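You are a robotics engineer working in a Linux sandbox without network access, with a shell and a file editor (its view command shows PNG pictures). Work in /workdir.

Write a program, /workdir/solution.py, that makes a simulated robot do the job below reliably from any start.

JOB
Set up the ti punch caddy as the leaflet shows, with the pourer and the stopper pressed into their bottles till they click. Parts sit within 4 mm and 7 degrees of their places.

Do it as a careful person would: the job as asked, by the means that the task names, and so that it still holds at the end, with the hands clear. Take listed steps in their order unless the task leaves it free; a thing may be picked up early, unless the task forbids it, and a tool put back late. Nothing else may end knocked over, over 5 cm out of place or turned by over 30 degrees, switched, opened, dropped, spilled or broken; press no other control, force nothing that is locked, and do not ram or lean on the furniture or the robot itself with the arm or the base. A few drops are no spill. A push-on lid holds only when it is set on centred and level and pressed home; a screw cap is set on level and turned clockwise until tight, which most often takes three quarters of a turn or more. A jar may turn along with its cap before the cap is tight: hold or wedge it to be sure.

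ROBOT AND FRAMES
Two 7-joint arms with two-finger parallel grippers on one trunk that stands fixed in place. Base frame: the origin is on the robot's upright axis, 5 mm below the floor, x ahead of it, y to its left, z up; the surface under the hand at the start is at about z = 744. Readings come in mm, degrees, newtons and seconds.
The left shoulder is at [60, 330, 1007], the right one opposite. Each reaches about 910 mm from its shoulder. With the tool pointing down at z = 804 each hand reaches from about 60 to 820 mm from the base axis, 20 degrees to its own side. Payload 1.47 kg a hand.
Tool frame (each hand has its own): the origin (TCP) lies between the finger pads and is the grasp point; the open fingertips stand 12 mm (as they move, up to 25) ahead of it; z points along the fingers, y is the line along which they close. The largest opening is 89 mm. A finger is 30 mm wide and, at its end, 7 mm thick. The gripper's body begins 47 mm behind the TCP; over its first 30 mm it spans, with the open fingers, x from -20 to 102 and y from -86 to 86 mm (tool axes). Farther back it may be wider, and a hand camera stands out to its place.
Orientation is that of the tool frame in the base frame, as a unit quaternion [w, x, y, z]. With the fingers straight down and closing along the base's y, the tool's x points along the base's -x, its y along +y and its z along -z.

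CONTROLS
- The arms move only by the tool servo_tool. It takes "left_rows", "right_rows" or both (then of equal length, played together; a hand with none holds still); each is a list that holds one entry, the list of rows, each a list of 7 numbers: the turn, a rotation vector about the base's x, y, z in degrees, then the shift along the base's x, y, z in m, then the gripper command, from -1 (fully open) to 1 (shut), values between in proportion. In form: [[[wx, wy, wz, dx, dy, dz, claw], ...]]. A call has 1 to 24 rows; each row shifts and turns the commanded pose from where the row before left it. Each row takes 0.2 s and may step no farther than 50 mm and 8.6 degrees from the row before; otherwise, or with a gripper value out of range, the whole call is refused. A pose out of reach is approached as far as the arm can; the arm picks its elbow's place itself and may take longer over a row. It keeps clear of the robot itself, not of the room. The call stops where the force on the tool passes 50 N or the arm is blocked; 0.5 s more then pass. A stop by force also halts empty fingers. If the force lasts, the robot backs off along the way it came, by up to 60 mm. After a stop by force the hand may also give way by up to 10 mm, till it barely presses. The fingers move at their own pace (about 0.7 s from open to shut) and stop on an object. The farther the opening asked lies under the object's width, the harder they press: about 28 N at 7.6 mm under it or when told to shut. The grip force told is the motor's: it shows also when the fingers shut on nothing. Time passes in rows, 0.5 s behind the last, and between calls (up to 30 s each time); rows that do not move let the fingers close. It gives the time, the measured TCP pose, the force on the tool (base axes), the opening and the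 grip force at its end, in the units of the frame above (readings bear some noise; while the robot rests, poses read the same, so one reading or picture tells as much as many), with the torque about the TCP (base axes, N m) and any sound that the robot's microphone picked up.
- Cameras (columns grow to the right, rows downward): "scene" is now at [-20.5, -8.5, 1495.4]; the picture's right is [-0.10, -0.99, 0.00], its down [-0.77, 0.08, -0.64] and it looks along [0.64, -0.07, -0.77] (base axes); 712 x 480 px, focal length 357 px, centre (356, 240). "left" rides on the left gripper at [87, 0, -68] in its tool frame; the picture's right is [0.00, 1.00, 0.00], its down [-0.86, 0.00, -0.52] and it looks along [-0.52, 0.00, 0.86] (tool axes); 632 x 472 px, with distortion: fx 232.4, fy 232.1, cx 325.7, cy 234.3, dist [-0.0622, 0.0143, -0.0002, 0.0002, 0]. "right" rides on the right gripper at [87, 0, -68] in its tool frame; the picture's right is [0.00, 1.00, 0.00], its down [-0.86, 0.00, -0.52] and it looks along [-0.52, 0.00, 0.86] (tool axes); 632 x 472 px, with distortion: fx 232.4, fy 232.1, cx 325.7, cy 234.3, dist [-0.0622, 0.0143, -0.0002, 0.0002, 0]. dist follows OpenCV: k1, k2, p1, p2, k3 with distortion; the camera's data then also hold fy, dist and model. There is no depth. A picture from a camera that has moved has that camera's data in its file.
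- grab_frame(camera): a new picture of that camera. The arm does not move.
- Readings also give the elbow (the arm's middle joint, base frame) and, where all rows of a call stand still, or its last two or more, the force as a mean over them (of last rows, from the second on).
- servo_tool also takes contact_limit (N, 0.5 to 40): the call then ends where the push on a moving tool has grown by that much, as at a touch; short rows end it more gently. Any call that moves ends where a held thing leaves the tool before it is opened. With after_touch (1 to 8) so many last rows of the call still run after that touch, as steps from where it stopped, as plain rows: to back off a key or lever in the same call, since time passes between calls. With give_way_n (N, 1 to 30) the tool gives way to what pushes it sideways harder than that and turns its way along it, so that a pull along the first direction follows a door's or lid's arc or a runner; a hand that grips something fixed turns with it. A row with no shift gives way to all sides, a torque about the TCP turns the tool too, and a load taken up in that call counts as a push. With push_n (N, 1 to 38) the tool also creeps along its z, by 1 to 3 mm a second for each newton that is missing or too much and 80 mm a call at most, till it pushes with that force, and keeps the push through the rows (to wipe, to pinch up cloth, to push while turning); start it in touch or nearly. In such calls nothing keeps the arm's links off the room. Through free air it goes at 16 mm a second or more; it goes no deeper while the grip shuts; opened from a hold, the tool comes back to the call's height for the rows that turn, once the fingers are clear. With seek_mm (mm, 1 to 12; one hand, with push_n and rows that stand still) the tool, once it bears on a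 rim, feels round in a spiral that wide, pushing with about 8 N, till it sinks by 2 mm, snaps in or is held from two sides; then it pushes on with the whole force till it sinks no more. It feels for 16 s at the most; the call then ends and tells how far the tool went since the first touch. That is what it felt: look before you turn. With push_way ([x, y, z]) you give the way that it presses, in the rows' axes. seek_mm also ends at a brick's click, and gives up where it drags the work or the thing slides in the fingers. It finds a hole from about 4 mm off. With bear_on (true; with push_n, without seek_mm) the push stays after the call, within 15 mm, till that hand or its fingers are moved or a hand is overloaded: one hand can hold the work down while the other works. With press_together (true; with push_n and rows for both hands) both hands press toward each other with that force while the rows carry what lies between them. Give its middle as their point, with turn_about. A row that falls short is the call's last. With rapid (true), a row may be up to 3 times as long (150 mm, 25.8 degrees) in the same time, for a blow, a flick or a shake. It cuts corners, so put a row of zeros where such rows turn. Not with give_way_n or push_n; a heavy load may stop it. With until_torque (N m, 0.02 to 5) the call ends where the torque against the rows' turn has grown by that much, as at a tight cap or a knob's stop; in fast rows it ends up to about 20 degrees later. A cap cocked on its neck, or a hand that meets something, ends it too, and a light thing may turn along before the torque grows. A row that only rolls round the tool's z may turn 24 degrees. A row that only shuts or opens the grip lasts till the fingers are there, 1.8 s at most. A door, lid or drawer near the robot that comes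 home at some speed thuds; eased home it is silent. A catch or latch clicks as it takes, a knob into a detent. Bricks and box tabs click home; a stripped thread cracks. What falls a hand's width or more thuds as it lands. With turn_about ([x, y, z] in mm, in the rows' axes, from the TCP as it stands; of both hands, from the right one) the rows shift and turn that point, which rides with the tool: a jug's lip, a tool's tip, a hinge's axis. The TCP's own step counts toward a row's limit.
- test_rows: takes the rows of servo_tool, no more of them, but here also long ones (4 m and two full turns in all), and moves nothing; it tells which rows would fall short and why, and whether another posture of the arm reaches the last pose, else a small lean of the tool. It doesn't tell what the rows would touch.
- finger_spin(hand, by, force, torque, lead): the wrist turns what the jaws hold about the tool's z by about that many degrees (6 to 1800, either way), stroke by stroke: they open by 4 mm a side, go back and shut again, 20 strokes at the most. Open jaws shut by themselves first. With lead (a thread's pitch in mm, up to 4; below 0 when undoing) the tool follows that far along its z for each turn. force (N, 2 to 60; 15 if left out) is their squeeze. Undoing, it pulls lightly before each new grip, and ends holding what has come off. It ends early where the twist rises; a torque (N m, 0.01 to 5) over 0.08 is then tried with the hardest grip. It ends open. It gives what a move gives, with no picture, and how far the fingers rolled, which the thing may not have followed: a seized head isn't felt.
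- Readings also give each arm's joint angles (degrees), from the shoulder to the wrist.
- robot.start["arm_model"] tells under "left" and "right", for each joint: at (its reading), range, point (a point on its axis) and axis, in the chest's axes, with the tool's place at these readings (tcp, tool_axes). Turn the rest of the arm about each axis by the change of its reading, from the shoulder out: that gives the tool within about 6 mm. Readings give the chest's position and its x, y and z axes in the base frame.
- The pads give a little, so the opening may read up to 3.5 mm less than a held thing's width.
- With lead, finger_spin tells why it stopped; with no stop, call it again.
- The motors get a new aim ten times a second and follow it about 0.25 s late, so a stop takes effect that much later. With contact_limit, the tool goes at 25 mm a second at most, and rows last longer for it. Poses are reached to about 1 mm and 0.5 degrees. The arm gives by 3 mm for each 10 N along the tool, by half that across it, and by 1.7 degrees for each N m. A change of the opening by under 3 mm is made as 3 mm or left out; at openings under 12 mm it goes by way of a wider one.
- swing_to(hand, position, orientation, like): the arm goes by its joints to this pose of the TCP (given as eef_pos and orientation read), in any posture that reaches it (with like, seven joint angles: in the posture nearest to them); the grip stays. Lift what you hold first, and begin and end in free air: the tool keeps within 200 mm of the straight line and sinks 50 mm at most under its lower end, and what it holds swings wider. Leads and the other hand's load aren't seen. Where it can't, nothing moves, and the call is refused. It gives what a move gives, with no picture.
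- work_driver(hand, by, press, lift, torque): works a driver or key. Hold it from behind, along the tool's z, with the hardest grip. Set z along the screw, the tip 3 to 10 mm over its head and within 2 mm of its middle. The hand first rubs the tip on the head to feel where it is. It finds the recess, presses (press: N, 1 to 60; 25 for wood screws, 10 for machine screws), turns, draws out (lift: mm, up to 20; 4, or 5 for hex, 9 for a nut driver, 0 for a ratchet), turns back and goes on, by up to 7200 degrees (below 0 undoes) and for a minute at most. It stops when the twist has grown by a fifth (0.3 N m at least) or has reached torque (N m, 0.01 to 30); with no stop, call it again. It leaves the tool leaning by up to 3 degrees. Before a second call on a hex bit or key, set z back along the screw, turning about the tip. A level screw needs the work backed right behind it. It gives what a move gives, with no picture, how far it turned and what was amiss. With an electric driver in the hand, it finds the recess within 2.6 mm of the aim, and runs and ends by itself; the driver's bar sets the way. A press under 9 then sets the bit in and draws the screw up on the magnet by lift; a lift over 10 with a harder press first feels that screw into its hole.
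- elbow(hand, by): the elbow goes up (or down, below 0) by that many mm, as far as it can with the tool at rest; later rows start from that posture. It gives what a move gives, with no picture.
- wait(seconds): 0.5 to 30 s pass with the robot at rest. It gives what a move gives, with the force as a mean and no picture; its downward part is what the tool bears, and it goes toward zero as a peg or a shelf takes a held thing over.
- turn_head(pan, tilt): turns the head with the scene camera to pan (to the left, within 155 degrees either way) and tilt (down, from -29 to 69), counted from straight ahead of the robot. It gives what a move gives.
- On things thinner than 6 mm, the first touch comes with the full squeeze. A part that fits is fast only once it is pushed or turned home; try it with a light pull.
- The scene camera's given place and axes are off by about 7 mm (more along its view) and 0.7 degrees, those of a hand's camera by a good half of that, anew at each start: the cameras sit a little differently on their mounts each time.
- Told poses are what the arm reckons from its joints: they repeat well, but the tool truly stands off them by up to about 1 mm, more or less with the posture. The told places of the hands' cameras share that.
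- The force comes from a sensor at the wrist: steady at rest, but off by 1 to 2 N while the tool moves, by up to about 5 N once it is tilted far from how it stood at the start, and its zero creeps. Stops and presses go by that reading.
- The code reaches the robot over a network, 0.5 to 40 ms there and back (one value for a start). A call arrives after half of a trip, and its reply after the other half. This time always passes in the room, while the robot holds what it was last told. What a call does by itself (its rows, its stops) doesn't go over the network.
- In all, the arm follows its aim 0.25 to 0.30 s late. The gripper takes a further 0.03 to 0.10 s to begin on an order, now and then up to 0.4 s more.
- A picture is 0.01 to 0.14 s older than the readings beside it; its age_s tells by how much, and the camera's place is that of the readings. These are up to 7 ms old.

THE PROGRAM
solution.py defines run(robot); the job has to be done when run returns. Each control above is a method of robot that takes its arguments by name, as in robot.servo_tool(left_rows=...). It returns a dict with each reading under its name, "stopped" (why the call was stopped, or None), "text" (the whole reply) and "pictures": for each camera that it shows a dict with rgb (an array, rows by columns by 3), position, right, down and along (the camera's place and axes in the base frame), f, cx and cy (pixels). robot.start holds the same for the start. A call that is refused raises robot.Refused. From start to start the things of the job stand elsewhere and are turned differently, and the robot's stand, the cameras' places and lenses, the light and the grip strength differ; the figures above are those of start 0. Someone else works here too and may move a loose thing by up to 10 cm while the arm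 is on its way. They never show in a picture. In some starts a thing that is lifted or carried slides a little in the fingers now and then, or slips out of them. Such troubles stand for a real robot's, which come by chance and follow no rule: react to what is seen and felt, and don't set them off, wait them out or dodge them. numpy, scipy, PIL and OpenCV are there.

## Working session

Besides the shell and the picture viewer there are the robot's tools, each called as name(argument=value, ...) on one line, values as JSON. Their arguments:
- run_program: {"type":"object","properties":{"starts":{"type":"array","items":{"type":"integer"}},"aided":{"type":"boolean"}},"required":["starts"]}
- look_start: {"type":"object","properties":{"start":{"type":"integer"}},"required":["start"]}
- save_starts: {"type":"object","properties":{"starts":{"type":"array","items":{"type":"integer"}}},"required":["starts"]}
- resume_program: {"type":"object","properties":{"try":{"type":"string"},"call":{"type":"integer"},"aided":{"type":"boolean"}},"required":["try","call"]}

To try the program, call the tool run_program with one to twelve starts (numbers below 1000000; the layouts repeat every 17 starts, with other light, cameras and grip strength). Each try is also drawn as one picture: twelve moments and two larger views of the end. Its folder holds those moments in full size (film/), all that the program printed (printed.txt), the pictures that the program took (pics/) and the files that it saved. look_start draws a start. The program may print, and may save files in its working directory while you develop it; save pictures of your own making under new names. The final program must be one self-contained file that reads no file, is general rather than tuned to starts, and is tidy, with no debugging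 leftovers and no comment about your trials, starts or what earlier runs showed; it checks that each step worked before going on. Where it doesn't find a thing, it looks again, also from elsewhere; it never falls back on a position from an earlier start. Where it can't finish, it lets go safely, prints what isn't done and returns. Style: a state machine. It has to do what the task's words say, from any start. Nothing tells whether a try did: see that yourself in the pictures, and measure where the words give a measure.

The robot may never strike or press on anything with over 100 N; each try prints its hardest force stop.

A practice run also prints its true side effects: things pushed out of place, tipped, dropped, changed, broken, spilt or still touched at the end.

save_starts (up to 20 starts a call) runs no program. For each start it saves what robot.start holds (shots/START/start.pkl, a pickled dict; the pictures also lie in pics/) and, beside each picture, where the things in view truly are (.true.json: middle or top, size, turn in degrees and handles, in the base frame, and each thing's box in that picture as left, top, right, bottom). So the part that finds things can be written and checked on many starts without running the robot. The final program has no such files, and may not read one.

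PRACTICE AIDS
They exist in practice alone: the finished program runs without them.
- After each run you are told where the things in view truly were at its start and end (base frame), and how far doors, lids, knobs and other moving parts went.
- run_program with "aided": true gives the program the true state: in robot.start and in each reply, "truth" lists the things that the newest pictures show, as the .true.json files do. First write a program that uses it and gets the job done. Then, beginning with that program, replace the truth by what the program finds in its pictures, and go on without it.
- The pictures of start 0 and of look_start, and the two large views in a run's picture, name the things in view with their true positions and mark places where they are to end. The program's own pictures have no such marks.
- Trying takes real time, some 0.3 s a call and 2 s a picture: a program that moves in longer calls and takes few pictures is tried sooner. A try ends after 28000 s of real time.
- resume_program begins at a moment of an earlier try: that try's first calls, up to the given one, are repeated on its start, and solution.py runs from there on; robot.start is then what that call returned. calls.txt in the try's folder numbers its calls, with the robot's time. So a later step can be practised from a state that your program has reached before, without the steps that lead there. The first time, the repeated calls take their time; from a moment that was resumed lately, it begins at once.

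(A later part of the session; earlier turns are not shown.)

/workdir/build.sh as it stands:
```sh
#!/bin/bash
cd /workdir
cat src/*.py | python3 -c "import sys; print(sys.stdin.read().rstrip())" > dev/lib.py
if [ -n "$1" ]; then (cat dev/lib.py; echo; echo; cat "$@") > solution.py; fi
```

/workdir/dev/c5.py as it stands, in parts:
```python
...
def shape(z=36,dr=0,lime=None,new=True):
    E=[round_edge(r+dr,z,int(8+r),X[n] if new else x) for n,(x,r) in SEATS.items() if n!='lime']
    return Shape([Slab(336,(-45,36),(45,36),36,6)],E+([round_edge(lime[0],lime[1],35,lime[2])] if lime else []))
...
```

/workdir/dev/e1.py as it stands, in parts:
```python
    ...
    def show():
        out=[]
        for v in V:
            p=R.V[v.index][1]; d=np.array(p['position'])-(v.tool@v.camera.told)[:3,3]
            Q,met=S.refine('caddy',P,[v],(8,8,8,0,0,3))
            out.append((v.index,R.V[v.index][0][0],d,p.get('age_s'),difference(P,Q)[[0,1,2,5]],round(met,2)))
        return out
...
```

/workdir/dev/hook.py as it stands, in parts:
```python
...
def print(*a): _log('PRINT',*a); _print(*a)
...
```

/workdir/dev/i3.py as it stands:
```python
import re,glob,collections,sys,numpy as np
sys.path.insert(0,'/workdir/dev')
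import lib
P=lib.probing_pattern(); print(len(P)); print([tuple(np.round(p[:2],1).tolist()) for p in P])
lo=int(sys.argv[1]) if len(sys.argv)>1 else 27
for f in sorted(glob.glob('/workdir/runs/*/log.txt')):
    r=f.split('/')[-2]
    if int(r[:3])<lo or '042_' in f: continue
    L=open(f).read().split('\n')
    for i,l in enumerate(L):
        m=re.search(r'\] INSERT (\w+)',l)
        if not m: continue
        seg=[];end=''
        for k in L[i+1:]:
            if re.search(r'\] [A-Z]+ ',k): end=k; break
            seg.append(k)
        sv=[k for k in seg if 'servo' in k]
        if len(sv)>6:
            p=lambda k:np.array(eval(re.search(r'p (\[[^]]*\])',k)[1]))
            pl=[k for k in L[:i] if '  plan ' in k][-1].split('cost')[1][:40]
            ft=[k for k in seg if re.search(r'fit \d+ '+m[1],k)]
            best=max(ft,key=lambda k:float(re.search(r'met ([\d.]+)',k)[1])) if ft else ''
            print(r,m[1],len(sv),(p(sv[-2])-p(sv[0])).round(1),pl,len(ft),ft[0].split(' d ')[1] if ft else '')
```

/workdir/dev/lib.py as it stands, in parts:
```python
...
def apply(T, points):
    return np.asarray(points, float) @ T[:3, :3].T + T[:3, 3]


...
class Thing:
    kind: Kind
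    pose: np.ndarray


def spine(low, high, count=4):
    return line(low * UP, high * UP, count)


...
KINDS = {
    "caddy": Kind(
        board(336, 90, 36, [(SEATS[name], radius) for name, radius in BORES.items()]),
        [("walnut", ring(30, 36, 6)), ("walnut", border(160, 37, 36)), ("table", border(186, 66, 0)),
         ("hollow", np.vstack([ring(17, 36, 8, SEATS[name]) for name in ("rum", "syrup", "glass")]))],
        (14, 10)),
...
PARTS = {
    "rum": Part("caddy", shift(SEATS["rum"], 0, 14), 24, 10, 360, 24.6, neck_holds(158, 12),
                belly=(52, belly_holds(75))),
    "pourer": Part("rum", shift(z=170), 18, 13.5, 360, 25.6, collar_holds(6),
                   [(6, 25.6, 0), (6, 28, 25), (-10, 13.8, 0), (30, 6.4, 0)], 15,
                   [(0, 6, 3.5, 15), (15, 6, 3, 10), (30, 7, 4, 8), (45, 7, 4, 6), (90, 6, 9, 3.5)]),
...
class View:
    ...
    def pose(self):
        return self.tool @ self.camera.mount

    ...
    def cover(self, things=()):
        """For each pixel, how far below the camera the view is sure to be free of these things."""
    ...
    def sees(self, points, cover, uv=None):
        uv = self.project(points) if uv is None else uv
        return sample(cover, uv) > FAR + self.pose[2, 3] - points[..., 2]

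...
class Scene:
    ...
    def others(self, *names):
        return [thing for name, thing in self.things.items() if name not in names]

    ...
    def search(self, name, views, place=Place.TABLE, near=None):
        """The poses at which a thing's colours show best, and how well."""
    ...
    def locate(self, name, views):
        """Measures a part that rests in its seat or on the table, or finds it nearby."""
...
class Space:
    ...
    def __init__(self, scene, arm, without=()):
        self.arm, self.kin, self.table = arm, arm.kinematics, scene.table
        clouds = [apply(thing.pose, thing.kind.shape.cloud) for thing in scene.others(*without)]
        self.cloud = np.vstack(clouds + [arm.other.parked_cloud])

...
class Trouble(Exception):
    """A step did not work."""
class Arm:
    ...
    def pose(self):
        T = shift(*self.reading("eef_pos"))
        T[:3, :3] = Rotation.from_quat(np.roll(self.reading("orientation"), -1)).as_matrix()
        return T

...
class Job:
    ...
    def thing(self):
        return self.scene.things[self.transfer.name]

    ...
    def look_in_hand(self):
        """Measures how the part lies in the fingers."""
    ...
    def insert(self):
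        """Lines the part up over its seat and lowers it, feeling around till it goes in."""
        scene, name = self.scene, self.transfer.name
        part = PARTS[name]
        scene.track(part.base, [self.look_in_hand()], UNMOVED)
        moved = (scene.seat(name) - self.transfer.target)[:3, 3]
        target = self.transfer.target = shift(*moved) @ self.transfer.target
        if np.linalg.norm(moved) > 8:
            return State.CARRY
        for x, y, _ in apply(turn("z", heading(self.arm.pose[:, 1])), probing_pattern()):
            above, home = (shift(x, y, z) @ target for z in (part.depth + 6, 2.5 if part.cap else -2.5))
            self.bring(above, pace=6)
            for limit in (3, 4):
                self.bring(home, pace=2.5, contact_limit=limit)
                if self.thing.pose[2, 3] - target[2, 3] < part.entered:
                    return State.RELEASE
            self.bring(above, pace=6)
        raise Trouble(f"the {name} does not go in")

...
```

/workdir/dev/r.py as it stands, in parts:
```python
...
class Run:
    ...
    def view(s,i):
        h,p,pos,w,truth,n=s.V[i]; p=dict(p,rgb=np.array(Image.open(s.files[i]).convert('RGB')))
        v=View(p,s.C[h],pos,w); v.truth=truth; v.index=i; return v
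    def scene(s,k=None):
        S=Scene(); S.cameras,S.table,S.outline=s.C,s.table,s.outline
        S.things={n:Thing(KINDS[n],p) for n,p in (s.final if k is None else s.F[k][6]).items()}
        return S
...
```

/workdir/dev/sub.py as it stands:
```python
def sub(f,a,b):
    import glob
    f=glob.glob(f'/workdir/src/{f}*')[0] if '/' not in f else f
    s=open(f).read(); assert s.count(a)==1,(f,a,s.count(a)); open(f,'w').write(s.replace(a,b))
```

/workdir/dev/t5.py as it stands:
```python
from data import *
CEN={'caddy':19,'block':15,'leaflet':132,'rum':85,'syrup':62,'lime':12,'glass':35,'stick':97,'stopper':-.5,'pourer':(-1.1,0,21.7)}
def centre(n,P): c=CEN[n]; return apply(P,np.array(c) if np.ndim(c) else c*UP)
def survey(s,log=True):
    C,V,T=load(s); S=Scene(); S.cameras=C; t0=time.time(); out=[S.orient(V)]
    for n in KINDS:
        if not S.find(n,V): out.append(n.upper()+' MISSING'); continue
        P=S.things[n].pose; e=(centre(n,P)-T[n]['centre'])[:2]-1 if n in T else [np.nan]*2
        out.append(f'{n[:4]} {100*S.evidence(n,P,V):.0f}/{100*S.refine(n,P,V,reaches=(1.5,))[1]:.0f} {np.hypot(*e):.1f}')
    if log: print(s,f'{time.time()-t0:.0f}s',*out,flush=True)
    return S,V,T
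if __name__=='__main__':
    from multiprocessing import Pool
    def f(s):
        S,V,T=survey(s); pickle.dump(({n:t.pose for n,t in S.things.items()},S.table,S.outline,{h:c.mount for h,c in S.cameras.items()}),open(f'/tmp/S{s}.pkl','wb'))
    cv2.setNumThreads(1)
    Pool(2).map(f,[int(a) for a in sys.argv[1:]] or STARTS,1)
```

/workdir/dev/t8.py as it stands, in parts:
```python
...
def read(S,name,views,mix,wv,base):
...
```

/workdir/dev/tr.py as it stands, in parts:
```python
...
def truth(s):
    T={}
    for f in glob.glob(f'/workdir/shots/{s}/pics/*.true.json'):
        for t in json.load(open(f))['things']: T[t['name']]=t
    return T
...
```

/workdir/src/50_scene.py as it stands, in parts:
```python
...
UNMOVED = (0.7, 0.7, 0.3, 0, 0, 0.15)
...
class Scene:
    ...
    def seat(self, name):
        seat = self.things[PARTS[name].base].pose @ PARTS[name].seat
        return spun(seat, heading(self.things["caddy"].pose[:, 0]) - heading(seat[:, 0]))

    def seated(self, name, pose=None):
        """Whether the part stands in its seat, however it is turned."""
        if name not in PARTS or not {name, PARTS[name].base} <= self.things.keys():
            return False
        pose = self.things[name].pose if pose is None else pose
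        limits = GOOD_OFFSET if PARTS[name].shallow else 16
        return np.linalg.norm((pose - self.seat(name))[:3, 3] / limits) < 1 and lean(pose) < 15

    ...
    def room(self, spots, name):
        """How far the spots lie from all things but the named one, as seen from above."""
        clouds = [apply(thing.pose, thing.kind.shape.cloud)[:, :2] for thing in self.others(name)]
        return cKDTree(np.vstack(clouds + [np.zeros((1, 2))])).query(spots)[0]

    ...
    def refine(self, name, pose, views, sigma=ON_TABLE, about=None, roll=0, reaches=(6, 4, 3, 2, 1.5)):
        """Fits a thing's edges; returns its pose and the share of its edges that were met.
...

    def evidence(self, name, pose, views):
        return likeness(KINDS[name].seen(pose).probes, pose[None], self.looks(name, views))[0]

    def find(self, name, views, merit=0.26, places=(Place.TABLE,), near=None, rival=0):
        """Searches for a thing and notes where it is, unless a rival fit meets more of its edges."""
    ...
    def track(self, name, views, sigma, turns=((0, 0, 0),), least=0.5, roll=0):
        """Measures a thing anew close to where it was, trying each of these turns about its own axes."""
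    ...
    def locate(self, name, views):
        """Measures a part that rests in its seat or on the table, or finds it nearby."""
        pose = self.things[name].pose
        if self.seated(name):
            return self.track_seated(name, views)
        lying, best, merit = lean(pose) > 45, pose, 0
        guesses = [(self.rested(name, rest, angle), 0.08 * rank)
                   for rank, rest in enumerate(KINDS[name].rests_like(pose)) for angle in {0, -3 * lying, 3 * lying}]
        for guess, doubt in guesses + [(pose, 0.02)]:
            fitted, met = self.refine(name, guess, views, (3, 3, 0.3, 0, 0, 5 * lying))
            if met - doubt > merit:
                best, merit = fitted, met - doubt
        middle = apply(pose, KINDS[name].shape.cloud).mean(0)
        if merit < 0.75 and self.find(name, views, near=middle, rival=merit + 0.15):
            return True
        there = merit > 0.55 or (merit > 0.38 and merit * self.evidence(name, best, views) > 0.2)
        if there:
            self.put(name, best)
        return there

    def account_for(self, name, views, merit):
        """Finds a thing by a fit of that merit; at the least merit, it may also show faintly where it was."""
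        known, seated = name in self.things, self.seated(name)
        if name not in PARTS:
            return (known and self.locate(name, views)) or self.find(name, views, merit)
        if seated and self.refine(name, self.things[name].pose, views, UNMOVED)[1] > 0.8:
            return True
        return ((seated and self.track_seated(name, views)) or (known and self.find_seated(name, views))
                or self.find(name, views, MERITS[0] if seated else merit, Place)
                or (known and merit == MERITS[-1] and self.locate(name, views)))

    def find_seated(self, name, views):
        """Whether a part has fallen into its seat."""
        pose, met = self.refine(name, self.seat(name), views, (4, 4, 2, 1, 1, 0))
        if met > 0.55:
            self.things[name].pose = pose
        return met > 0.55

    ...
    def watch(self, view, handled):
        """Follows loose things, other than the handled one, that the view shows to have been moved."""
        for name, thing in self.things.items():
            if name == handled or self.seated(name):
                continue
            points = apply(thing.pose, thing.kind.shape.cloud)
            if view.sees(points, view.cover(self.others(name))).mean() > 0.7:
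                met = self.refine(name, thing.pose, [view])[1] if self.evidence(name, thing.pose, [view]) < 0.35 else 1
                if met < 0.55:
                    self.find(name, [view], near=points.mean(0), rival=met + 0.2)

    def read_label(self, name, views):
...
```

```bash
cd /workdir && sed -i 's/if len(sv)>6:/if len(sv)>(6 if len(sys.argv)<3 else 0) and (len(sys.argv)<3 or m[1]==sys.argv[2]):/' dev/i3.py && python3 dev/i3.py 20 stick | tail -n +3 | sed -e 's/  */ /g' | cut -c1-190
```

```text
022_start13 stick 51 [-3.6 1. -6.8] 0.6 w 7 29/-12 > -22/75 [820.4 38. 74 1 [ 0.1 0.3 -0.2 0.1 -0. 0. ] met 0.84 ev 0.24 TRUE-err [-3.2 0.9 0.8] yaw -1 tilt 0/1
022_start4 stick 2 [0. 0. 0.] 0.2 w 7 87/-12 > -9/75 [451.3 155.2 735 2 [ 0.1 -0.1 0.3 0. 0. -0. ] met 0.71 ev 0.20 TRUE-err [-1.6 -0.7 -0.1] yaw 1 tilt 0/0
022_start5 stick 3 [ 0. 0. -10.] 0.9 w 7 -22/-12 > 49/75 [ 647.4 -160.9 28 [ 0.1 0.2 0.3 -0. 0.1 0. ] met 0.45 ev 0.18 TRUE-err [-0.8 -0.6 -0.5] yaw -35 tilt 0/1
022_start8 stick 76 [ 2.7 -1.3 -4.8] 0.6 w 7 -112/-12 > 27/75 [ 571.5 -189.5 2 [ 0.1 -0.4 -0.3 0.1 0. 0. ] met 0.56 ev 0.13 TRUE-err [-2.2 -1.3 0.4] yaw -3 tilt 0/1
022_start8 stick 2 [0. 0. 0.] 0.6 w 7 -113/-12 > 27/75 [ 568.6 -189. 2 [-0. -0. -0.2 0. -0. -0. ] met 0.74 ev 0.20 TRUE-err [-1.1 -0.6 0.9] yaw 1 tilt 0/0
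022_start9 stick 2 [0. 0. 0.] 0.4 w 7 100/3 > -25/90 [514. -71. 747 2 [-0.1 0.8 0.2 0.1 0.1 0. ] met 0.62 ev 0.27 TRUE-err [-1.1 0.9 0.1] yaw -6 tilt 0/0
024_start0 stick 3 [ -0.5 -0.3 -10.6] 0.5 w 7 -101/-12 > 62/75 [ 609.2 -485. 33 [-0.6 0.1 -0.1 -0. 0. -0. ] met 0.50 ev 0.18 TRUE-err [-2.1 -0.1 0.3] yaw 37 tilt 0/1
024_start1 stick 3 [-0.2 0.2 -4.8] 1.4 w 7 -12/3 > -44/90 [621.5 161.6 743 1 [-0.4 -0.1 -0.2 -0. 0.1 -0. ] met 0.81 ev 0.47 TRUE-err [-1.8 1.1 4.1] yaw -1 tilt 0/0
024_start2 stick 42 [-0.2 4.3 -1.2] 0.1 w 7 142/-12 > -35/75 [493.3 116.7 7 1 [-0.4 0.1 -0.4 -0.2 -0. -0. ] met 0.78 ev 0.14 TRUE-err [-3.4 4.3 0.6] yaw -0 tilt 0/2
024_start3 stick 18 [-2.3 -0.5 0.3] 0.6 w 7 11/-12 > -22/75 [505.8 169.5 74 1 [ 0.8 0.3 0.2 0.1 -0.2 -0. ] met 0.81 ev 0.13 TRUE-err [ 0.8 -0.6 0.2] yaw -144 tilt 1/1
024_start6 stick 15 [ -0.7 1.4 -10.3] 1.0 w 7 -70/3 > 54/90 [724.7 -79.2 745. 1 [-0.2 0.2 -0. 0.1 0. -0. ] met 0.91 ev 0.32 TRUE-err [-0.1 -1.2 -2.1] yaw -1 tilt 0/0
025_start11 stick 2 [0. 0. 0.] 0.9 w 7 -87/-27 > 15/60 [ 630.5 -311.7 1 [ 0.1 -0.8 0.1 -0.1 -0. 0. ] met 0.93 ev 0.23 TRUE-err [ 0.2 -1.4 -2.6] yaw 0 tilt 0/0
025_start14 stick 2 [0. 0. 0.] 0.3 w 7 152/-12 > 48/75 [ 550. -268.6 1 [ 0.7 -0.2 0.1 -0.1 -0.1 0. ] met 0.91 ev 0.17 TRUE-err [-1.3 -0.7 -0. ] yaw -0 tilt 0/0
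025_start15 stick 6 [-1.7 -1.5 -2.4] 0.2 w 7 132/-12 > 25/75 [ 405.6 -238.9 1 [ 0. -0.4 -0.1 -0.1 -0. 0. ] met 0.86 ev 0.19 TRUE-err [-2. -1.4 1.4] yaw 1 tilt 0/0
025_start7 stick 6 [-2. -0.2 -0.5] 0.6 w 7 -56/-12 > -13/75 [ 514.8 -154.6 33 [-0. -0.2 0.1 0. -0. -0. ] met 0.45 ev 0.12 TRUE-err [ 8.3 -2.6 1.5] yaw 2 tilt 0/14
027_start10 stick 2 [0. 0. 0.] 0.1 w 7 180/-12 > -47/75 [370. 340.5 7 1 [ 0.3 0.2 0.1 0.1 -0.1 0. ] met 0.81 ev 0.23 TRUE-err [ 0.7 0.9 -0.6] yaw 72 tilt 1/0
027_start12 stick 2 [0. 0. 0.] 0.5 w 7 -153/-12 > -9/75 [383.4 229.2 7 1 [-0.1 0.8 -0.1 0.2 0. -0. ] met 0.92 ev 0.20 TRUE-err [-1. 0.2 1.7] yaw -0 tilt 0/0
027_start5 stick 79 [-5.6 0.5 -7.2] 0.6 w 7 -25/-12 > 13/75 [ 647.7 -158.7 1 [-0.2 0.6 -0.2 0.3 -0. -0. ] met 0.76 ev 0.21 TRUE-err [-5.3 0.3 0.7] yaw 1 tilt 0/3
027_start7 stick 6 [-1.6 0.5 0.6] 0.6 w 7 -56/-12 > -13/75 [ 514.9 -154.5 1 [ 0.4 0.3 0.1 0.1 -0.1 -0. ] met 0.93 ev 0.16 TRUE-err [-1.4 1.2 1.3] yaw 0 tilt 0/0
028_start11 stick 2 [0. 0. 0.] 0.9 w 7 -87/-27 > 15/60 [ 631.3 -312. 1 [ 0.2 -0.6 0.1 -0.1 0. 0. ] met 0.97 ev 0.24 TRUE-err [-0.4 -1.1 -1.2] yaw -0 tilt 0/0
030_start11 stick 2 [0. 0. 0.] 0.9 w 7 -87/-27 > 15/60 [ 631.4 -311.8 1 [-0.2 -0.3 -0. -0.1 -0. 0.1] met 0.94 ev 0.34 TRUE-err [-0. -0.6 -0.6] yaw -0 tilt 0/0
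030_start16 stick 2 [0. 0. 0.] 0.9 w 7 -25/12 > 76/-75 [ 793.1 -177.3 1 [-0.7 0.3 -0.2 -0. 0. -0. ] met 0.90 ev 0.16 TRUE-err [-0.9 -1.5 -0.5] yaw -4 tilt 0/0
033_start102 stick 78 [-4.5 -4.1 1.3] 0.5 w 7 -103/-12 > 62/75 [ 611.9 -490.4 33 [-0.1 -0.3 -0.3 -0. 0. -0. ] met 0.44 ev 0.18 TRUE-err [-2.6 -5.2 2.3] yaw 2 tilt 0/4
033_start104 stick 3 [ 0.1 0.1 -8. ] 0.1 w 7 141/-12 > -35/75 [493.4 116.6 7 1 [-0.1 -0.3 0.1 -0. 0.1 -0. ] met 0.90 ev 0.16 TRUE-err [-0.6 1.2 0.5] yaw -0 tilt 0/0
033_start105 stick 2 [0. 0. 0.] 0.6 w 7 11/12 > -58/-75 [501.5 168. 74 6 [-0.2 -0.1 0. 0. -0. -0. ] met 0.74 ev 0.11 TRUE-err [ 0.9 -0.3 5.1] yaw -161 tilt 0/0
033_start106 stick 2 [0. 0. 0.] 0.2 w 7 87/-12 > -9/75 [451.3 154.7 733 1 [-0.4 -0.1 -0.3 -0.1 -0.1 0. ] met 0.95 ev 0.20 TRUE-err [-2.4 -0.4 0.1] yaw -1 tilt 0/0
033_start108 stick 6 [-1.4 -2.3 1. ] 2.9 w 7 -70/3 > 54/90 [723.6 -79. 737. 1 [-0. -0.3 -0.1 -0.1 -0. 0.1] met 0.94 ev 0.25 TRUE-err [-0.2 0.2 -0.4] yaw -1 tilt 0/0
033_start110 stick 6 [-1.4 -2. -0.6] 0.6 w 7 -112/-12 > 26/75 [ 572.6 -189.2 2 [ 0.3 -0.1 0.3 -0.1 -0. -0.1] met 0.61 ev 0.15 TRUE-err [0. 0.1 2.7] yaw 1 tilt 0/1
033_start111 stick 14 [-1. 1.1 -0.3] 0.3 w 7 -80/-12 > -26/75 [ 512.5 -171.9 2 [-0.2 -0.4 -0.2 -0.1 0. -0. ] met 0.70 ev 0.18 TRUE-err [-3.9 0.6 2.8] yaw -1 tilt 0/3
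033_start115 stick 38 [-2.8 0.1 -0.3] 0.6 w 7 29/-12 > -22/75 [820.2 37.3 74 6 [-0.1 -0.1 -0.3 -0.1 0. 0. ] met 0.72 ev 0.23 TRUE-err [-4.3 1.3 3.7] yaw -1 tilt 0/3
033_start116 stick 94 [-4.1 -6.2 -0.4] 0.3 w 7 152/-12 > 48/75 [ 552.6 -267.5 6 [-0.6 0.9 0.2 0.2 0.2 0.1] met 0.58 ev 0.20 TRUE-err [-3.7 -2.4 5. ] yaw -2 tilt 0/3
036_start102 stick 2 [0. 0. 0.] 0.5 w 7 -103/-12 > 62/75 [ 612.3 -490.2 1 [-0.3 0.2 0.1 -0.1 0. -0. ] met 0.74 ev 0.15 TRUE-err [-0.4 -0.7 1.1] yaw 0 tilt 0/0
036_start106 stick 2 [0. 0. 0.] 0.2 w 7 87/-12 > -9/75 [450.7 154.1 733 1 [-0.1 -0.1 -0. -0.2 -0. 0. ] met 0.93 ev 0.20 TRUE-err [-0.9 -1. -1.1] yaw -0 tilt 0/0
036_start116 stick 2 [0. 0. 0.] 1.2 w 7 -12/3 > -60/90 [ 596.6 -240.4 1 [ 0. -0.3 -0.1 -0.1 -0.1 0. ] met 0.82 ev 0.11 TRUE-err [0.2 1.9 0.7] yaw 144 tilt 0/0
036_start201 stick 6 [-1.3 -1.5 0.3] 0.4 w 7 152/-12 > 48/75 [ 552.1 -268.2 1 [-0. -0.1 -0. 0.1 0.1 0. ] met 0.77 ev 0.19 TRUE-err [-1.4 -1.1 0.8] yaw -0 tilt 0/0
036_start50 stick 2 [0. 0. 0.] 0.9 w 7 -25/12 > 76/-75 [ 790.6 -177.8 1 [-0.3 0.2 -0.3 -0. 0. 0. ] met 0.93 ev 0.24 TRUE-err [0.2 0.6 2.1] yaw -2 tilt 0/0
041_start101 stick 2 [0. 0. 0.] 0.9 w 7 -25/12 > 76/-75 [ 792. -176.9 1 [-0.3 0.3 -0.2 -0. -0. -0. ] met 0.86 ev 0.14 TRUE-err [ 0.1 -0.8 0.3] yaw -3 tilt 0/0
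041_start349 stick 3 [-0.1 0.1 -7.3] 0.3 w 7 -80/-12 > -26/75 [ 513.7 -170.5 1 [ 0.4 0.6 -0. 0.1 -0. 0. ] met 0.92 ev 0.17 TRUE-err [-1.5 0.7 2.7] yaw -1 tilt 0/0
041_start350 stick 2 [0. 0. 0.] 0.1 w 7 135/-12 > -46/75 [336.3 84. 7 1 [-0.4 -0.5 -0.1 -0.1 0.1 0. ] met 0.89 ev 0.20 TRUE-err [-0.7 0.8 1.1] yaw 71 tilt 0/0
041_start374 stick 2 [0. 0. 0.] 0.4 w 7 -103/-12 > 62/75 [ 600.3 -391.1 1 [-0. 0.5 0.2 0.1 0.1 0. ] met 0.88 ev 0.17 TRUE-err [ 0.7 0.3 -1.7] yaw 0 tilt 0/0
041_start377 stick 2 [0. 0. 0.] 0.6 w 7 11/12 > -58/-75 [503.1 169. 75 1 [-1.2 -0.5 -0. -0. 0.1 -0. ] met 0.82 ev 0.10 TRUE-err [ 1.3 -0.9 5.6] yaw -142 tilt 0/0
041_start67 stick 15 [-2.1 0.9 -7.3] 4.0 w 7 -25/3 > 22/90 [613.6 225.4 741. 1 [-0.2 -0. -0.4 0. -0.1 0. ] met 0.89 ev 0.14 TRUE-err [-2. -0.6 0.1] yaw -0 tilt 0/0
043_start343 stick 3 [ 0. -0.9 -9.9] 0.4 w 7 -60/-12 > 14/75 [ 484.8 -400.9 1 [ 0.3 0.1 0. 0. -0.1 0. ] met 0.85 ev 0.26 TRUE-err [ 1.2 -0.3 0.2] yaw -72 tilt 0/0
043_start351 stick 6 [-0.3 -2.7 0.2] 0.4 w 7 -81/-12 > 51/75 [ 623.9 -306.4 1 [-0.8 0.7 -0.1 0.1 0.1 -0. ] met 0.81 ev 0.22 TRUE-err [-1.1 0.3 0.7] yaw 144 tilt 0/0
043_start354 stick 2 [0. 0. 0.] 0.3 w 7 152/-12 > -21/75 [ 550.4 -268.7 1 [-0. 0.7 0. 0.2 0. 0. ] met 0.83 ev 0.19 TRUE-err [-1.4 -0.8 -1.1] yaw -1 tilt 0/0
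043_start384 stick 6 [-0.9 1.7 0.3] 0.1 w 7 135/-12 > -47/75 [394.1 26.3 7 1 [-0.5 -0.4 0. -0.1 0.2 -0. ] met 0.96 ev 0.24 TRUE-err [-0.9 0.9 -0.6] yaw 72 tilt 0/1
```

```bash
cd /workdir && ls dev; cat dev/r.py; cat dev/sv.py
```

```text
base0.py
base1.py
behind.py
c1.py
c2.py
c3.py
c4.py
c5.py
data.py
drop.py
e1.py
e2.py
e3.py
e4.py
e5.py
e6.py
e7.py
fake.py
g1.py
g2.py
g3.py
h1.py
h2.py
hook.py
i1.py
i2.py
i3.py
kin.py
l1.py
l2.py
l3.py
l4.py
l5.py
l6.py
l7.py
l8.py
lay.py
lb1.py
lb2.py
lib.py
limelog.sh
limex.py
m1.py
m2.py
m3.py
m4.py
m5.py
m6.py
m7.py
metro.py
metro_fn.py
mkresume.py
mounts.pkl
p1.py
p10.py
p2.py
p3.py
p4.py
p5.py
p6.py
p7.py
p8.py
p9.py
q1.py
q2.py
q3.py
r.py
s1.py
s2.py
s3.py
s4.py
s5.py
s9.py
sub.py
sv.py
t1.py
t2.py
t3.py
t4.py
t5.py
t6.py
t7.py
t8.py
tr.py
x1.py
x2.py
x6.npy
x6b.npy
from data import *
from PIL import Image
class Run:
    def __init__(s,tag):
        s.d=sorted(glob.glob(f'/workdir/runs/*{tag}' if '_' in tag else f'/workdir/runs/*_start{tag}'))[-1]
        s.V,s.F,s.M,s.table,s.outline,s.final,s.replies=pickle.load(open(s.d+'/log.pkl','rb'))
        s.files=[f for f in sorted(glob.glob(s.d+'/pics/*.png'),key=lambda f:int(f.split('/')[-1].split('_')[0])) if '/000_' not in f and 'scene' not in f]
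        s.C={h:Camera() for h in HANDS}
        for h in HANDS: s.C[h].mount=s.M[h]
    @lru_cache(24)
    def view(s,i):
        h,p,pos,w,truth,n=s.V[i]; p=dict(p,rgb=np.array(Image.open(s.files[i]).convert('RGB')))
        v=View(p,s.C[h],pos,w); v.truth=truth; v.index=i; return v
    def scene(s,k=None):
        S=Scene(); S.cameras,S.table,S.outline=s.C,s.table,s.outline
        S.things={n:Thing(KINDS[n],p) for n,p in (s.final if k is None else s.F[k][6]).items()}
        return S
    def crops(s,k,size=260,last=3,pose=None):
        name,p0,vi,a,kw,res,_=s.F[k]; S=s.scene(k); out=[]; P=res[0] if pose is None else pose
        for i in vi[-last:]:
            v=s.view(i); e=(KINDS[name].look or KINDS[name].shape).edges(apply(inv(P),v.pose[:3,3])); W=apply(P,e[:,:3])
            ok=v.sees(W,v.cover(S.others(name))); uv=v.project(W[ok] if ok.sum()>3 else W)
            im=crop(v,uv,size,sc=min(5,size/(np.ptp(np.clip(v.project(W),0,632),axis=0).max()+30))); cv2.putText(im,f'{k} {name} v{i}',(3,14),0,.45,(255,255,255)); out.append(im)
        return out
if __name__=='__main__':
    ims=[]
    for a in sys.argv[1:]:
        tag,ks=a.split(':'); R=Run(tag)
        for k in ks.split(','): ims+=[R.view(int(k[1:])).image] if k[0]=='v' else R.crops(int(k))
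    sheet(ims,min(len(ims),5 if ims[0].shape[0]<400 else 2))
from r import *
from t5 import centre
TAGS=[str(s) for s in STARTS]+[d.split('/')[-2] for d in sorted(glob.glob('/workdir/runs/*/log.pkl')) if int(d.split('/')[-2][:3])>=33]
def get(tag,n=8):
    if '_' not in tag: return load(int(tag))
    R=Run(tag); V=[R.view(i) for i in range(n if tag<'034' else 10)]; T={}
    for v in V: T.update({k:v.truth[x] for k,x in NAMES.items() if x in v.truth})
    for c in R.C.values(): c.mount=c.told
    return R.C,V,T
def known(tag):
    C,V,T=get(tag); P,tb,ol,M=pickle.load(open(f'/tmp/K{tag}.pkl','rb')); S=Scene(); S.cameras=C; S.table=tb; S.outline=ol
    for h in HANDS: C[h].mount=M[h]
    S.things={n:Thing(KINDS[n],p) for n,p in P.items()}
    return S,V,T
def survey(tag):
    C,V,T=get(tag); S=Scene(); S.cameras=C; t0=time.time(); out=[S.orient(V)]
    for n in KINDS:
        if not S.find(n,V,0.47): out.append(n.upper()+' MISSING'); continue
        P=S.things[n].pose; e=(centre(n,P)-T[n]['centre'])[:2]-1 if n in T else [np.nan]*2
        out.append(f'{n[:3]} {100*S.evidence(n,P,V):.0f}/{100*S.refine(n,P,V,reaches=(1.5,))[1]:.0f}'+(f' ERR{np.hypot(*e):.0f}' if np.hypot(*e)>(4 if n!='leaflet' else 30) else ''))
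    print(tag[-3:],f'{time.time()-t0:.0f}s',*out,flush=True)
    return S,V,T
def f(tag):
    S,V,T=survey(tag)
    if 'syrup' not in S.things: S.things['syrup']=Thing(KINDS['syrup'],S.refine('syrup',shift(*T['syrup']['centre'][:2],S.table),V)[0])
    pickle.dump(({n:t.pose for n,t in S.things.items()},S.table,S.outline,{h:c.mount for h,c in S.cameras.items()}),open(f'/tmp/K{tag}.pkl','wb'))
if __name__=='__main__':
    from multiprocessing import Pool
    cv2.setNumThreads(1)
    Pool(2).map(f,[t for t in TAGS if len(sys.argv)<2 or any(t==a or t.endswith('start'+a) or t.startswith(a+'_') for a in sys.argv[1:])],1)
```

```bash
cd /workdir && ./build.sh && cat > dev/i4.py <<'E'
from r import *
import re,collections
D=collections.defaultdict(list)
for f in sorted(glob.glob('/workdir/runs/*/log.txt')):
    r=f.split('/')[-2]
    if int(r[:3])<33 or '042_' in f: continue
    L=open(f).read().split('\n'); R=Run(r)
    for i,l in enumerate(L):
        m=re.search(r'\] INSERT (\w+)',l)
        if not m: continue
        base=PARTS[m[1]].base
        for k in L[i+1:]:
            if re.search(r'\] [A-Z]+ ',k): break
            g=re.search(rf'fit (\d+) {base} \[(\d+)\].*met ([\d.]+)',k)
            if g: last=g
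        S=R.scene(int(last[1])); v=R.view(int(last[2])); t=S.things[base]
        share=v.sees(apply(t.pose,t.kind.shape.cloud),v.cover(S.others(base))).mean()
        D[m[1]].append((round(float(share),2),float(last[3])))
        if float(last[3])<0.1 and share>0.1:
            t0=time.time(); print(r,share,S.locate(base,[v]),t.pose[:3,3],v.truth.get('punch caddy'),time.time()-t0)
for n,d in D.items(): print(n,sorted(d))
E
cd dev && python3 i4.py
```

```text
043_start354 0.6334134615384616 True [676.19 -84.31 728.52] {'name': 'punch caddy', 'centre': [677.0, -84.0, 749.0], 'size': [336.0, 90.0, 38.0], 'yaw': -93.0, 'tilt': 0, 'foot_top_z': [730.0, 768.0]} 0.10579371452331543
rum [(0.12, 0.89), (0.31, 0.88), (0.34, 0.89), (0.35, 0.8), (0.4, 0.92), (0.41, 0.82), (0.5, 0.97), (0.61, 0.87), (0.63, 0.06), (0.64, 0.86), (0.64, 0.86), (0.68, 0.9), (0.69, 0.85), (0.7, 0.96), (0.72, 0.79), (0.75, 0.94), (0.8, 0.89), (0.8, 0.94), (0.82, 0.93), (0.84, 0.85), (0.84, 0.95), (0.86, 0.98), (0.88, 0.86), (0.88, 0.87), (0.88, 0.95), (0.88, 0.95)]
pourer [(0.22, 0.73), (0.28, 0.72), (0.31, 0.81), (0.33, 0.69), (0.33, 0.83), (0.34, 0.74), (0.34, 0.77), (0.34, 0.82), (0.34, 0.86), (0.35, 0.83), (0.35, 0.87), (0.38, 0.74), (0.45, 0.83), (0.46, 0.94), (0.5, 0.85), (0.52, 0.87), (0.6, 0.96), (0.6, 0.96), (0.7, 0.82), (0.7, 0.96), (0.71, 0.95), (0.77, 0.91), (0.94, 0.91), (0.94, 0.93), (0.96, 0.89)]
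syrup [(0.14, 0.94), (0.25, 0.92), (0.26, 0.92), (0.34, 0.81), (0.45, 0.86), (0.47, 0.86), (0.48, 0.78), (0.5, 0.84), (0.52, 0.85), (0.52, 0.87), (0.53, 0.86), (0.53, 0.94), (0.54, 0.82), (0.56, 0.79), (0.56, 0.94), (0.57, 0.81), (0.59, 0.94), (0.6, 0.91), (0.6, 0.94), (0.61, 0.98), (0.64, 0.89), (0.66, 0.97), (0.7, 0.87), (0.7, 0.93), (0.73, 0.95)]
stopper [(0.12, 0.8), (0.14, 0.88), (0.39, 0.93), (0.5, 0.93), (0.53, 0.93), (0.55, 0.82), (0.56, 0.8), (0.57, 0.78), (0.59, 0.84), (0.63, 0.84), (0.63, 0.91), (0.66, 0.85), (0.67, 0.78), (0.68, 0.71), (0.68, 0.73), (0.68, 0.88), (0.69, 0.91), (0.72, 0.79), (0.75, 0.87), (0.78, 0.78), (0.78, 0.81), (0.79, 0.68), (0.79, 0.91), (0.81, 0.7), (0.81, 0.74)]
lime [(0.31, 0.9), (0.32, 0.92), (0.32, 0.93), (0.32, 0.93), (0.34, 0.83), (0.34, 0.93), (0.35, 0.83), (0.35, 0.86), (0.36, 0.77), (0.36, 0.84), (0.36, 0.91), (0.36, 0.91), (0.37, 0.72), (0.37, 0.76), (0.37, 0.77), (0.37, 0.78), (0.38, 0.76), (0.38, 0.84), (0.38, 0.84), (0.39, 0.8), (0.39, 0.84), (0.41, 0.87), (0.41, 0.91), (0.42, 0.78), (0.42, 0.85), (0.42, 0.88), (0.48, 0.88), (0.49, 0.64), (0.49, 0.72), (0.5, 0.59), (0.5, 0.65), (0.51, 0.69), (0.51, 0.72), (0.52, 0.79), (0.53, 0.55), (0.53, 0.69), (0.53, 0.7), (0.54, 0.64), (0.55, 0.75)]
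glass [(0.49, 0.96), (0.51, 0.87), (0.51, 0.89), (0.52, 0.89), (0.52, 0.91), (0.53, 0.79), (0.53, 0.91), (0.53, 0.92), (0.53, 0.93), (0.54, 0.86), (0.54, 0.89), (0.54, 0.89), (0.54, 0.92), (0.55, 0.8), (0.55, 0.92), (0.55, 0.92), (0.55, 0.93), (0.56, 0.84), (0.56, 0.89), (0.57, 0.85), (0.59, 0.85), (0.6, 0.86), (0.61, 0.84), (0.64, 0.88)]
stick [(0.0, 0.0), (0.0, 0.0), (0.0, 0.58), (0.01, 0.17), (0.01, 0.33), (0.02, 0.67), (0.08, 0.92), (0.09, 0.94), (0.09, 1.0), (0.1, 0.97), (0.11, 0.86), (0.13, 1.0), (0.14, 0.9), (0.16, 0.91), (0.17, 0.86), (0.17, 1.0), (0.2, 0.93), (0.3, 0.9), (0.35, 0.95), (0.39, 0.96), (0.41, 0.96), (0.42, 0.95), (0.43, 0.92), (0.45, 0.96)]
```

```bash
cd /workdir && PYTHONPATH=dev python3 - <<'E'
from sub import sub
sub('50','''        for name, thing in self.things.items():
            if name == handled or self.seated(name):
                continue
            points = apply(thing.pose, thing.kind.shape.cloud)
            if view.sees(points, view.cover(self.others(name))).mean() > 0.7:
                met = self.refine(name, thing.pose, [view])[1] if self.evidence(name, thing.pose, [view]) < 0.35 else 1
                if met < 0.55:
                    self.find(name, [view], near=points.mean(0), rival=met + 0.2)
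''','''        for name, thing in self.things.items():
            if (name != handled and not self.seated(name) and self.in_sight(name, view) > 0.7
                    and self.evidence(name, thing.pose, [view]) < 0.35):
                _, met = self.refine(name, thing.pose, [view])
                if met < 0.55:
                    self.find(name, [view], near=thing.cloud.mean(0), rival=met + 0.2)
''')
sub('50','''    def evidence(self, name, pose, views):
''','''    def in_sight(self, name, view):
        """The share of a thing that the view should show."""
        return view.sees(self.things[name].cloud, view.cover(self.others(name))).mean()

    def evidence(self, name, pose, views):
''')
sub('50','''        middle = apply(pose, KINDS[name].shape.cloud).mean(0)
        if merit < 0.75 and self.find(name, views, near=middle, rival=merit + 0.15):
''','''        if merit < 0.75 and self.find(name, views, near=self.things[name].cloud.mean(0), rival=merit + 0.15):
''')
sub('50','''        clouds = [apply(thing.pose, thing.kind.shape.cloud)[:, :2] for thing in self.others(name)]''','''        clouds = [thing.cloud[:, :2] for thing in self.others(name)]''')
sub('60','''        clouds = [apply(thing.pose, thing.kind.shape.cloud) for thing in scene.others(*without)]
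        self.cloud = np.vstack(clouds + [arm.other.parked_cloud])''','''        self.cloud = np.vstack([thing.cloud for thing in scene.others(*without)] + [arm.other.parked_cloud])''')
sub('35','''    kind: Kind
    pose: np.ndarray
''','''    kind: Kind
    pose: np.ndarray

    @property
    def cloud(self):
        return apply(self.pose, self.kind.shape.cloud)
''')
sub('50','''        if seated and self.refine(name, self.things[name].pose, views, UNMOVED)[1] > 0.8:
            return True
''','''        least = 0.8 if KINDS[name].tall else 0.5
        if seated and self.refine(name, self.things[name].pose, views, UNMOVED)[1] > least:
            return True
''')
sub('50','''        pose, met = self.refine(name, self.seat(name), views, (4, 4, 2, 1, 1, 0))
        if met > 0.55:
            self.things[name].pose = pose
''','''        _, met = self.refine(name, self.seat(name), views, (4, 4, 2, 1, 1, 0))
        if met > 0.55:
            self.things[name].pose = self.seat(name)
''')
sub('80','''        part = PARTS[name]
        scene.track(part.base, [self.look_in_hand()], UNMOVED)
''','''        part, view = PARTS[name], self.look_in_hand()
        if scene.in_sight(part.base, view) > 0.05:
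            if not (scene.track(part.base, [view], UNMOVED, least=0.35) or scene.locate(part.base, [view])):
                raise Trouble(f"the {part.base} is no longer there")
''')
E
grep -n "near" src/50_scene.py
```

```text
170:    def search(self, name, views, place=Place.TABLE, near=None):
174:        rests = kind.props if propped else kind.rests if near is None else kind.rests_like(self.things[name].pose)
175:        spots = grid(AREA if near is None else [(c - 130, c + 130) for c in near[:2]], kind.pitch[0])
239:    def find(self, name, views, merit=0.26, places=(Place.TABLE,), near=None, rival=0):
243:            for guess, score in self.search(name, views, place, near):
244:                if score > merit and (near is None or score > 0.6):
303:        """Measures a part that rests in its seat or on the table, or finds it nearby."""
314:        if merit < 0.75 and self.find(name, views, near=self.things[name].cloud.mean(0), rival=merit + 0.15):
362:                    self.find(name, [view], near=thing.cloud.mean(0), rival=met + 0.2)
```

```bash
cd /workdir && ls runs/043_start354 runs/043_start354/film | head -40; cat src/30_shapes.py
```

```text
runs/043_start354:
calls.txt
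film
film.png
log.pkl
log.txt
pics
printed.txt
solution.py

runs/043_start354/film:
00_0s.png
01_38s.png
02_91s.png
03_128s.png
04_184s.png
05_265s.png
06_364s.png
07_528s.png
08_726s.png
09_850s.png
10_994s.png
11_1145s.png
# ------------------------------------------------------------------ shapes

def box(x, y, z):
    """A solid for gap(): centre, half sizes, and the rounding of its upright edges."""
    limits = np.sort([x, y, z])
    return np.r_[limits.mean(1), np.ptp(limits, axis=1) / 2, 0]


def cylinder(radius, z):
    return np.r_[box((-radius, radius), (-radius, radius), z)[:6], radius]


def corners(solid):
    if solid[6]:
        return np.vstack([ring(solid[6], solid[2] + s * solid[5], 12) for s in (-1, 1)])
    return solid[:3] + solid[3:6] * np.array(list(itertools.product((-1, 1), repeat=3)))


def gap(solids, points):
    """Distance from each point to each solid; negative inside."""
    d = np.abs(points[:, None] - solids[:, :3]) - solids[:, 3:6]
    x, y, z = d[..., 0] + solids[:, 6], d[..., 1] + solids[:, 6], d[..., 2]

    def outside(a, b):
        return np.hypot(np.maximum(a, 0), np.maximum(b, 0)) + np.minimum(np.maximum(a, b), 0)

    return outside(outside(x, y) - solids[:, 6], z)


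def straight_edge(a, b, count):
    return np.c_[line(a, b, count, 0.08), np.tile(unit(np.subtract(b, a)), (count, 1))]


def round_edge(radius, z, count, x=0.0):
    return np.c_[ring(radius, z, count, x), np.cross(UP, ring(1, 0, count))]


def spokes(axis, count):
    u = unit(np.cross([0.1, 1, 0], axis))
    return ring(1, 0, count)[:, :2] @ [u, np.cross(axis, u)]


class Cone:
    """A round piece from a to b, each a point or a height on the z axis; weight is that of its flanks in a fit."""

    def __init__(self, a, b, radius_a, radius_b=None, weight=1):
        self.weight = weight
        self.a, self.b = (np.array(p, float) if np.ndim(p) else p * UP for p in (a, b))
        self.radii = radius_a, radius_a if radius_b is None else radius_b
        self.length, self.axis = np.linalg.norm(self.b - self.a), unit(self.b - self.a)
        self.spokes = spokes(self.axis, 24 if radius_a > 5 else 8)
        self.hull = np.vstack([self.section(0), self.section(1)])

    def section(self, t):
        return self.a + t * (self.b - self.a) + np.interp(t, (0, 1), self.radii) * self.spokes

    def surface(self):
        pitch, skip = (12, 1) if self.radii[0] > 15 else (5, 2)
        steps = np.linspace(0, 1, 2 + int(self.length / pitch))
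        return np.vstack([self.section(t)[::skip] for t in steps])

    def edges(self, eye):
        """Both end rims, and the two flanks as they are seen from the eye."""
        (ra, rb), height = self.radii, dot(eye - self.a, self.axis)
        toward = eye - self.a - height * self.axis
        c = (ra + (rb - ra) * height / self.length) / (np.linalg.norm(toward) + 1e-9)
        found = [np.c_[self.hull, np.tile(np.cross(self.axis, self.spokes), (2, 1))]]
        for side in (-1, 1) if abs(c) < 1 else ():
            out = c * unit(toward) + side * np.sqrt(1 - c * c) * np.cross(self.axis, unit(toward))
            found.append(straight_edge(self.a + ra * out, self.b + rb * out,
                                       int(2 * self.weight * self.length ** 0.6)))
        return np.vstack(found)


class Dome(Cone):
    """Half an ellipsoid on its flat side."""

    def __init__(self, radius, height):
        super().__init__(0, height, radius)
        self.scale = np.array([radius, radius, height])
        self.hull = np.vstack([ring(np.cos(a), np.sin(a), 24) for a in np.linspace(0, 1.4, 7)]) * self.scale

    def surface(self):
        return self.hull

    def edges(self, eye):
        eye = eye / self.scale
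        around = spokes(unit(eye), 48)
        points = (eye / dot(eye, eye) + np.sqrt(abs(1 - 1 / dot(eye, eye))) * around) * self.scale
        outline = np.c_[points, unit(np.cross(eye, around) * self.scale)]
        return np.vstack([outline[points[:, 2] > 0], round_edge(self.scale[0], 0, 48)])


class Slab:
    """A board `length` long in x, with its top face from a to b (each y, z)."""

    def __init__(self, length, a, b, depth, pitch):
        self.top = np.array([(-length / 2, *a), (length / 2, *a), (length / 2, *b), (-length / 2, *b)])
        self.hull = np.vstack([self.top, self.top - depth * UP])
        self.depth, self.pitch = depth, pitch

    def sides(self):
        for a, b in zip(self.top, np.roll(self.top, -1, axis=0)):
            yield a, b, 2 + int(np.linalg.norm(b - a) / self.pitch)

    def surface(self):
        (a, b, n), (_, c, m), _, _ = self.sides()
        face = line(a, b, n // 2)[:, None] + line(0 * b, c - b, m // 2)
        rim = np.vstack([line(*side) for side in self.sides()])
        drops = np.linspace(0, self.depth, round(1.2 + self.depth / 12))
        return np.vstack([face.reshape(-1, 3)] + [rim - drop * UP for drop in drops])

    def edges(self, eye):
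        return np.vstack([straight_edge(*side) for side in self.sides()])


class Shape:
    """A thing made of convex pieces, true to `slack` mm, with further edges marked on it and perhaps one colour."""

    def __init__(self, pieces, marks=(), colour=None, slack=0.5):
        self.pieces, self.marks, self.colour, self.slack = pieces, list(marks), colour, slack

    @cached_property
    def cloud(self):
        return np.vstack([piece.surface() for piece in self.pieces])

    @cached_property
    def solids(self):
        return np.array([box(*zip(p.hull.min(0), p.hull.max(0))) if p.b[:2].any()
                         else cylinder(max(p.radii), (p.a[2], p.b[2])) for p in self.pieces])

    def edges(self, eye):
        """Rows of point and direction: the marks, and the outline as seen from the eye."""
        along = unit(-eye)
        right = unit(np.cross(along, [0.3, 0.5, 0.8]))
        axes = np.c_[right, np.cross(along, right), along]

        def flat(points):
            p = (points - eye) @ axes
            return (p[:, :2] * np.linalg.norm(eye) / np.maximum(p[:, 2:], 1)).astype(np.float32)

        hulls = [cv2.convexHull(flat(piece.hull)) for piece in self.pieces]
        found = list(self.marks)
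        for piece, hull in zip(self.pieces, hulls):
            back = ((piece.hull - eye) @ along).max() + 1
            found = [mark[[depth < back or cv2.pointPolygonTest(hull, p, False) < 0 for depth, p in
                           zip((mark[:, :3] - eye) @ along, flat(mark[:, :3]).tolist())]] for mark in found]
        for piece, own in zip(self.pieces, hulls):
            edge = piece.edges(eye)
            found.append(edge[[all(cv2.pointPolygonTest(hull, p, True) < (0.05 if hull is own else 0.2)
                                   for hull in hulls) or isinstance(piece, Slab)
                               for p in flat(edge[:, :3]).tolist()]])
        return np.vstack(found)


def fingertip(width):
    """How far the fingertips stand ahead of the TCP at that opening."""
    return np.interp(width, (15, 25, 40, 50, 60, 70, 80, 89),
                     (24.5, 24.4, 23.6, 22.4, 20.7, 18.3, 15.2, 11.7))


@lru_cache(64)
def gripper(width):
    """The hand's solids in the tool frame; the first four are the fingers."""
    tip, y = fingertip(width), width / 2
    steps = ((15.5, y, y + 7, 0, 15), (15.5, y, y + 14, 15, 48), (18, y + 3, y + 24, 42, 62),
             (16, 14, 54 + 0.36 * width, 60, 95))
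    solids = [box((-x, x), (s * inner, s * outer), (tip - back, tip - front))
              for x, inner, outer, front, back in steps for s in (-1, 1)]
    return np.array(solids + [
        box((-24, 27), (-54, 54), (-80, -47)), box((-38, 38), (-54, 54), (-175, -80)),
        box((-55, -30), (-18, 18), (-118, -80)), box((68, 108), (-22, 22), (-104, -61)),
        box((35, 90), (-20, 20), (-128, -92))])


def finger_edges(width):
    """The edges of the hand that its own camera sees."""
    tip, edges = fingertip(width), [straight_edge((27.1, -20, -47), (27.1, 20, -47), 14)]
    for s in (-1, 1):
        y = s * (width / 2 + 0.1)
        outer = s * (width / 2 + 7.05)
        edges += [straight_edge((-9, y, tip), (9, y, tip), 10),
                  straight_edge((-14.9, y, tip - 9), (-14.9, y, tip - 37), 14),
                  straight_edge((15.7, y + 3 * s, tip - 1.3), (15.7, y + 6 * s, tip - 1.3), 4),
                  straight_edge((15.7, outer, tip - 3), (15.7, outer, tip - 15), 8)]
    return Shape([], edges)
```

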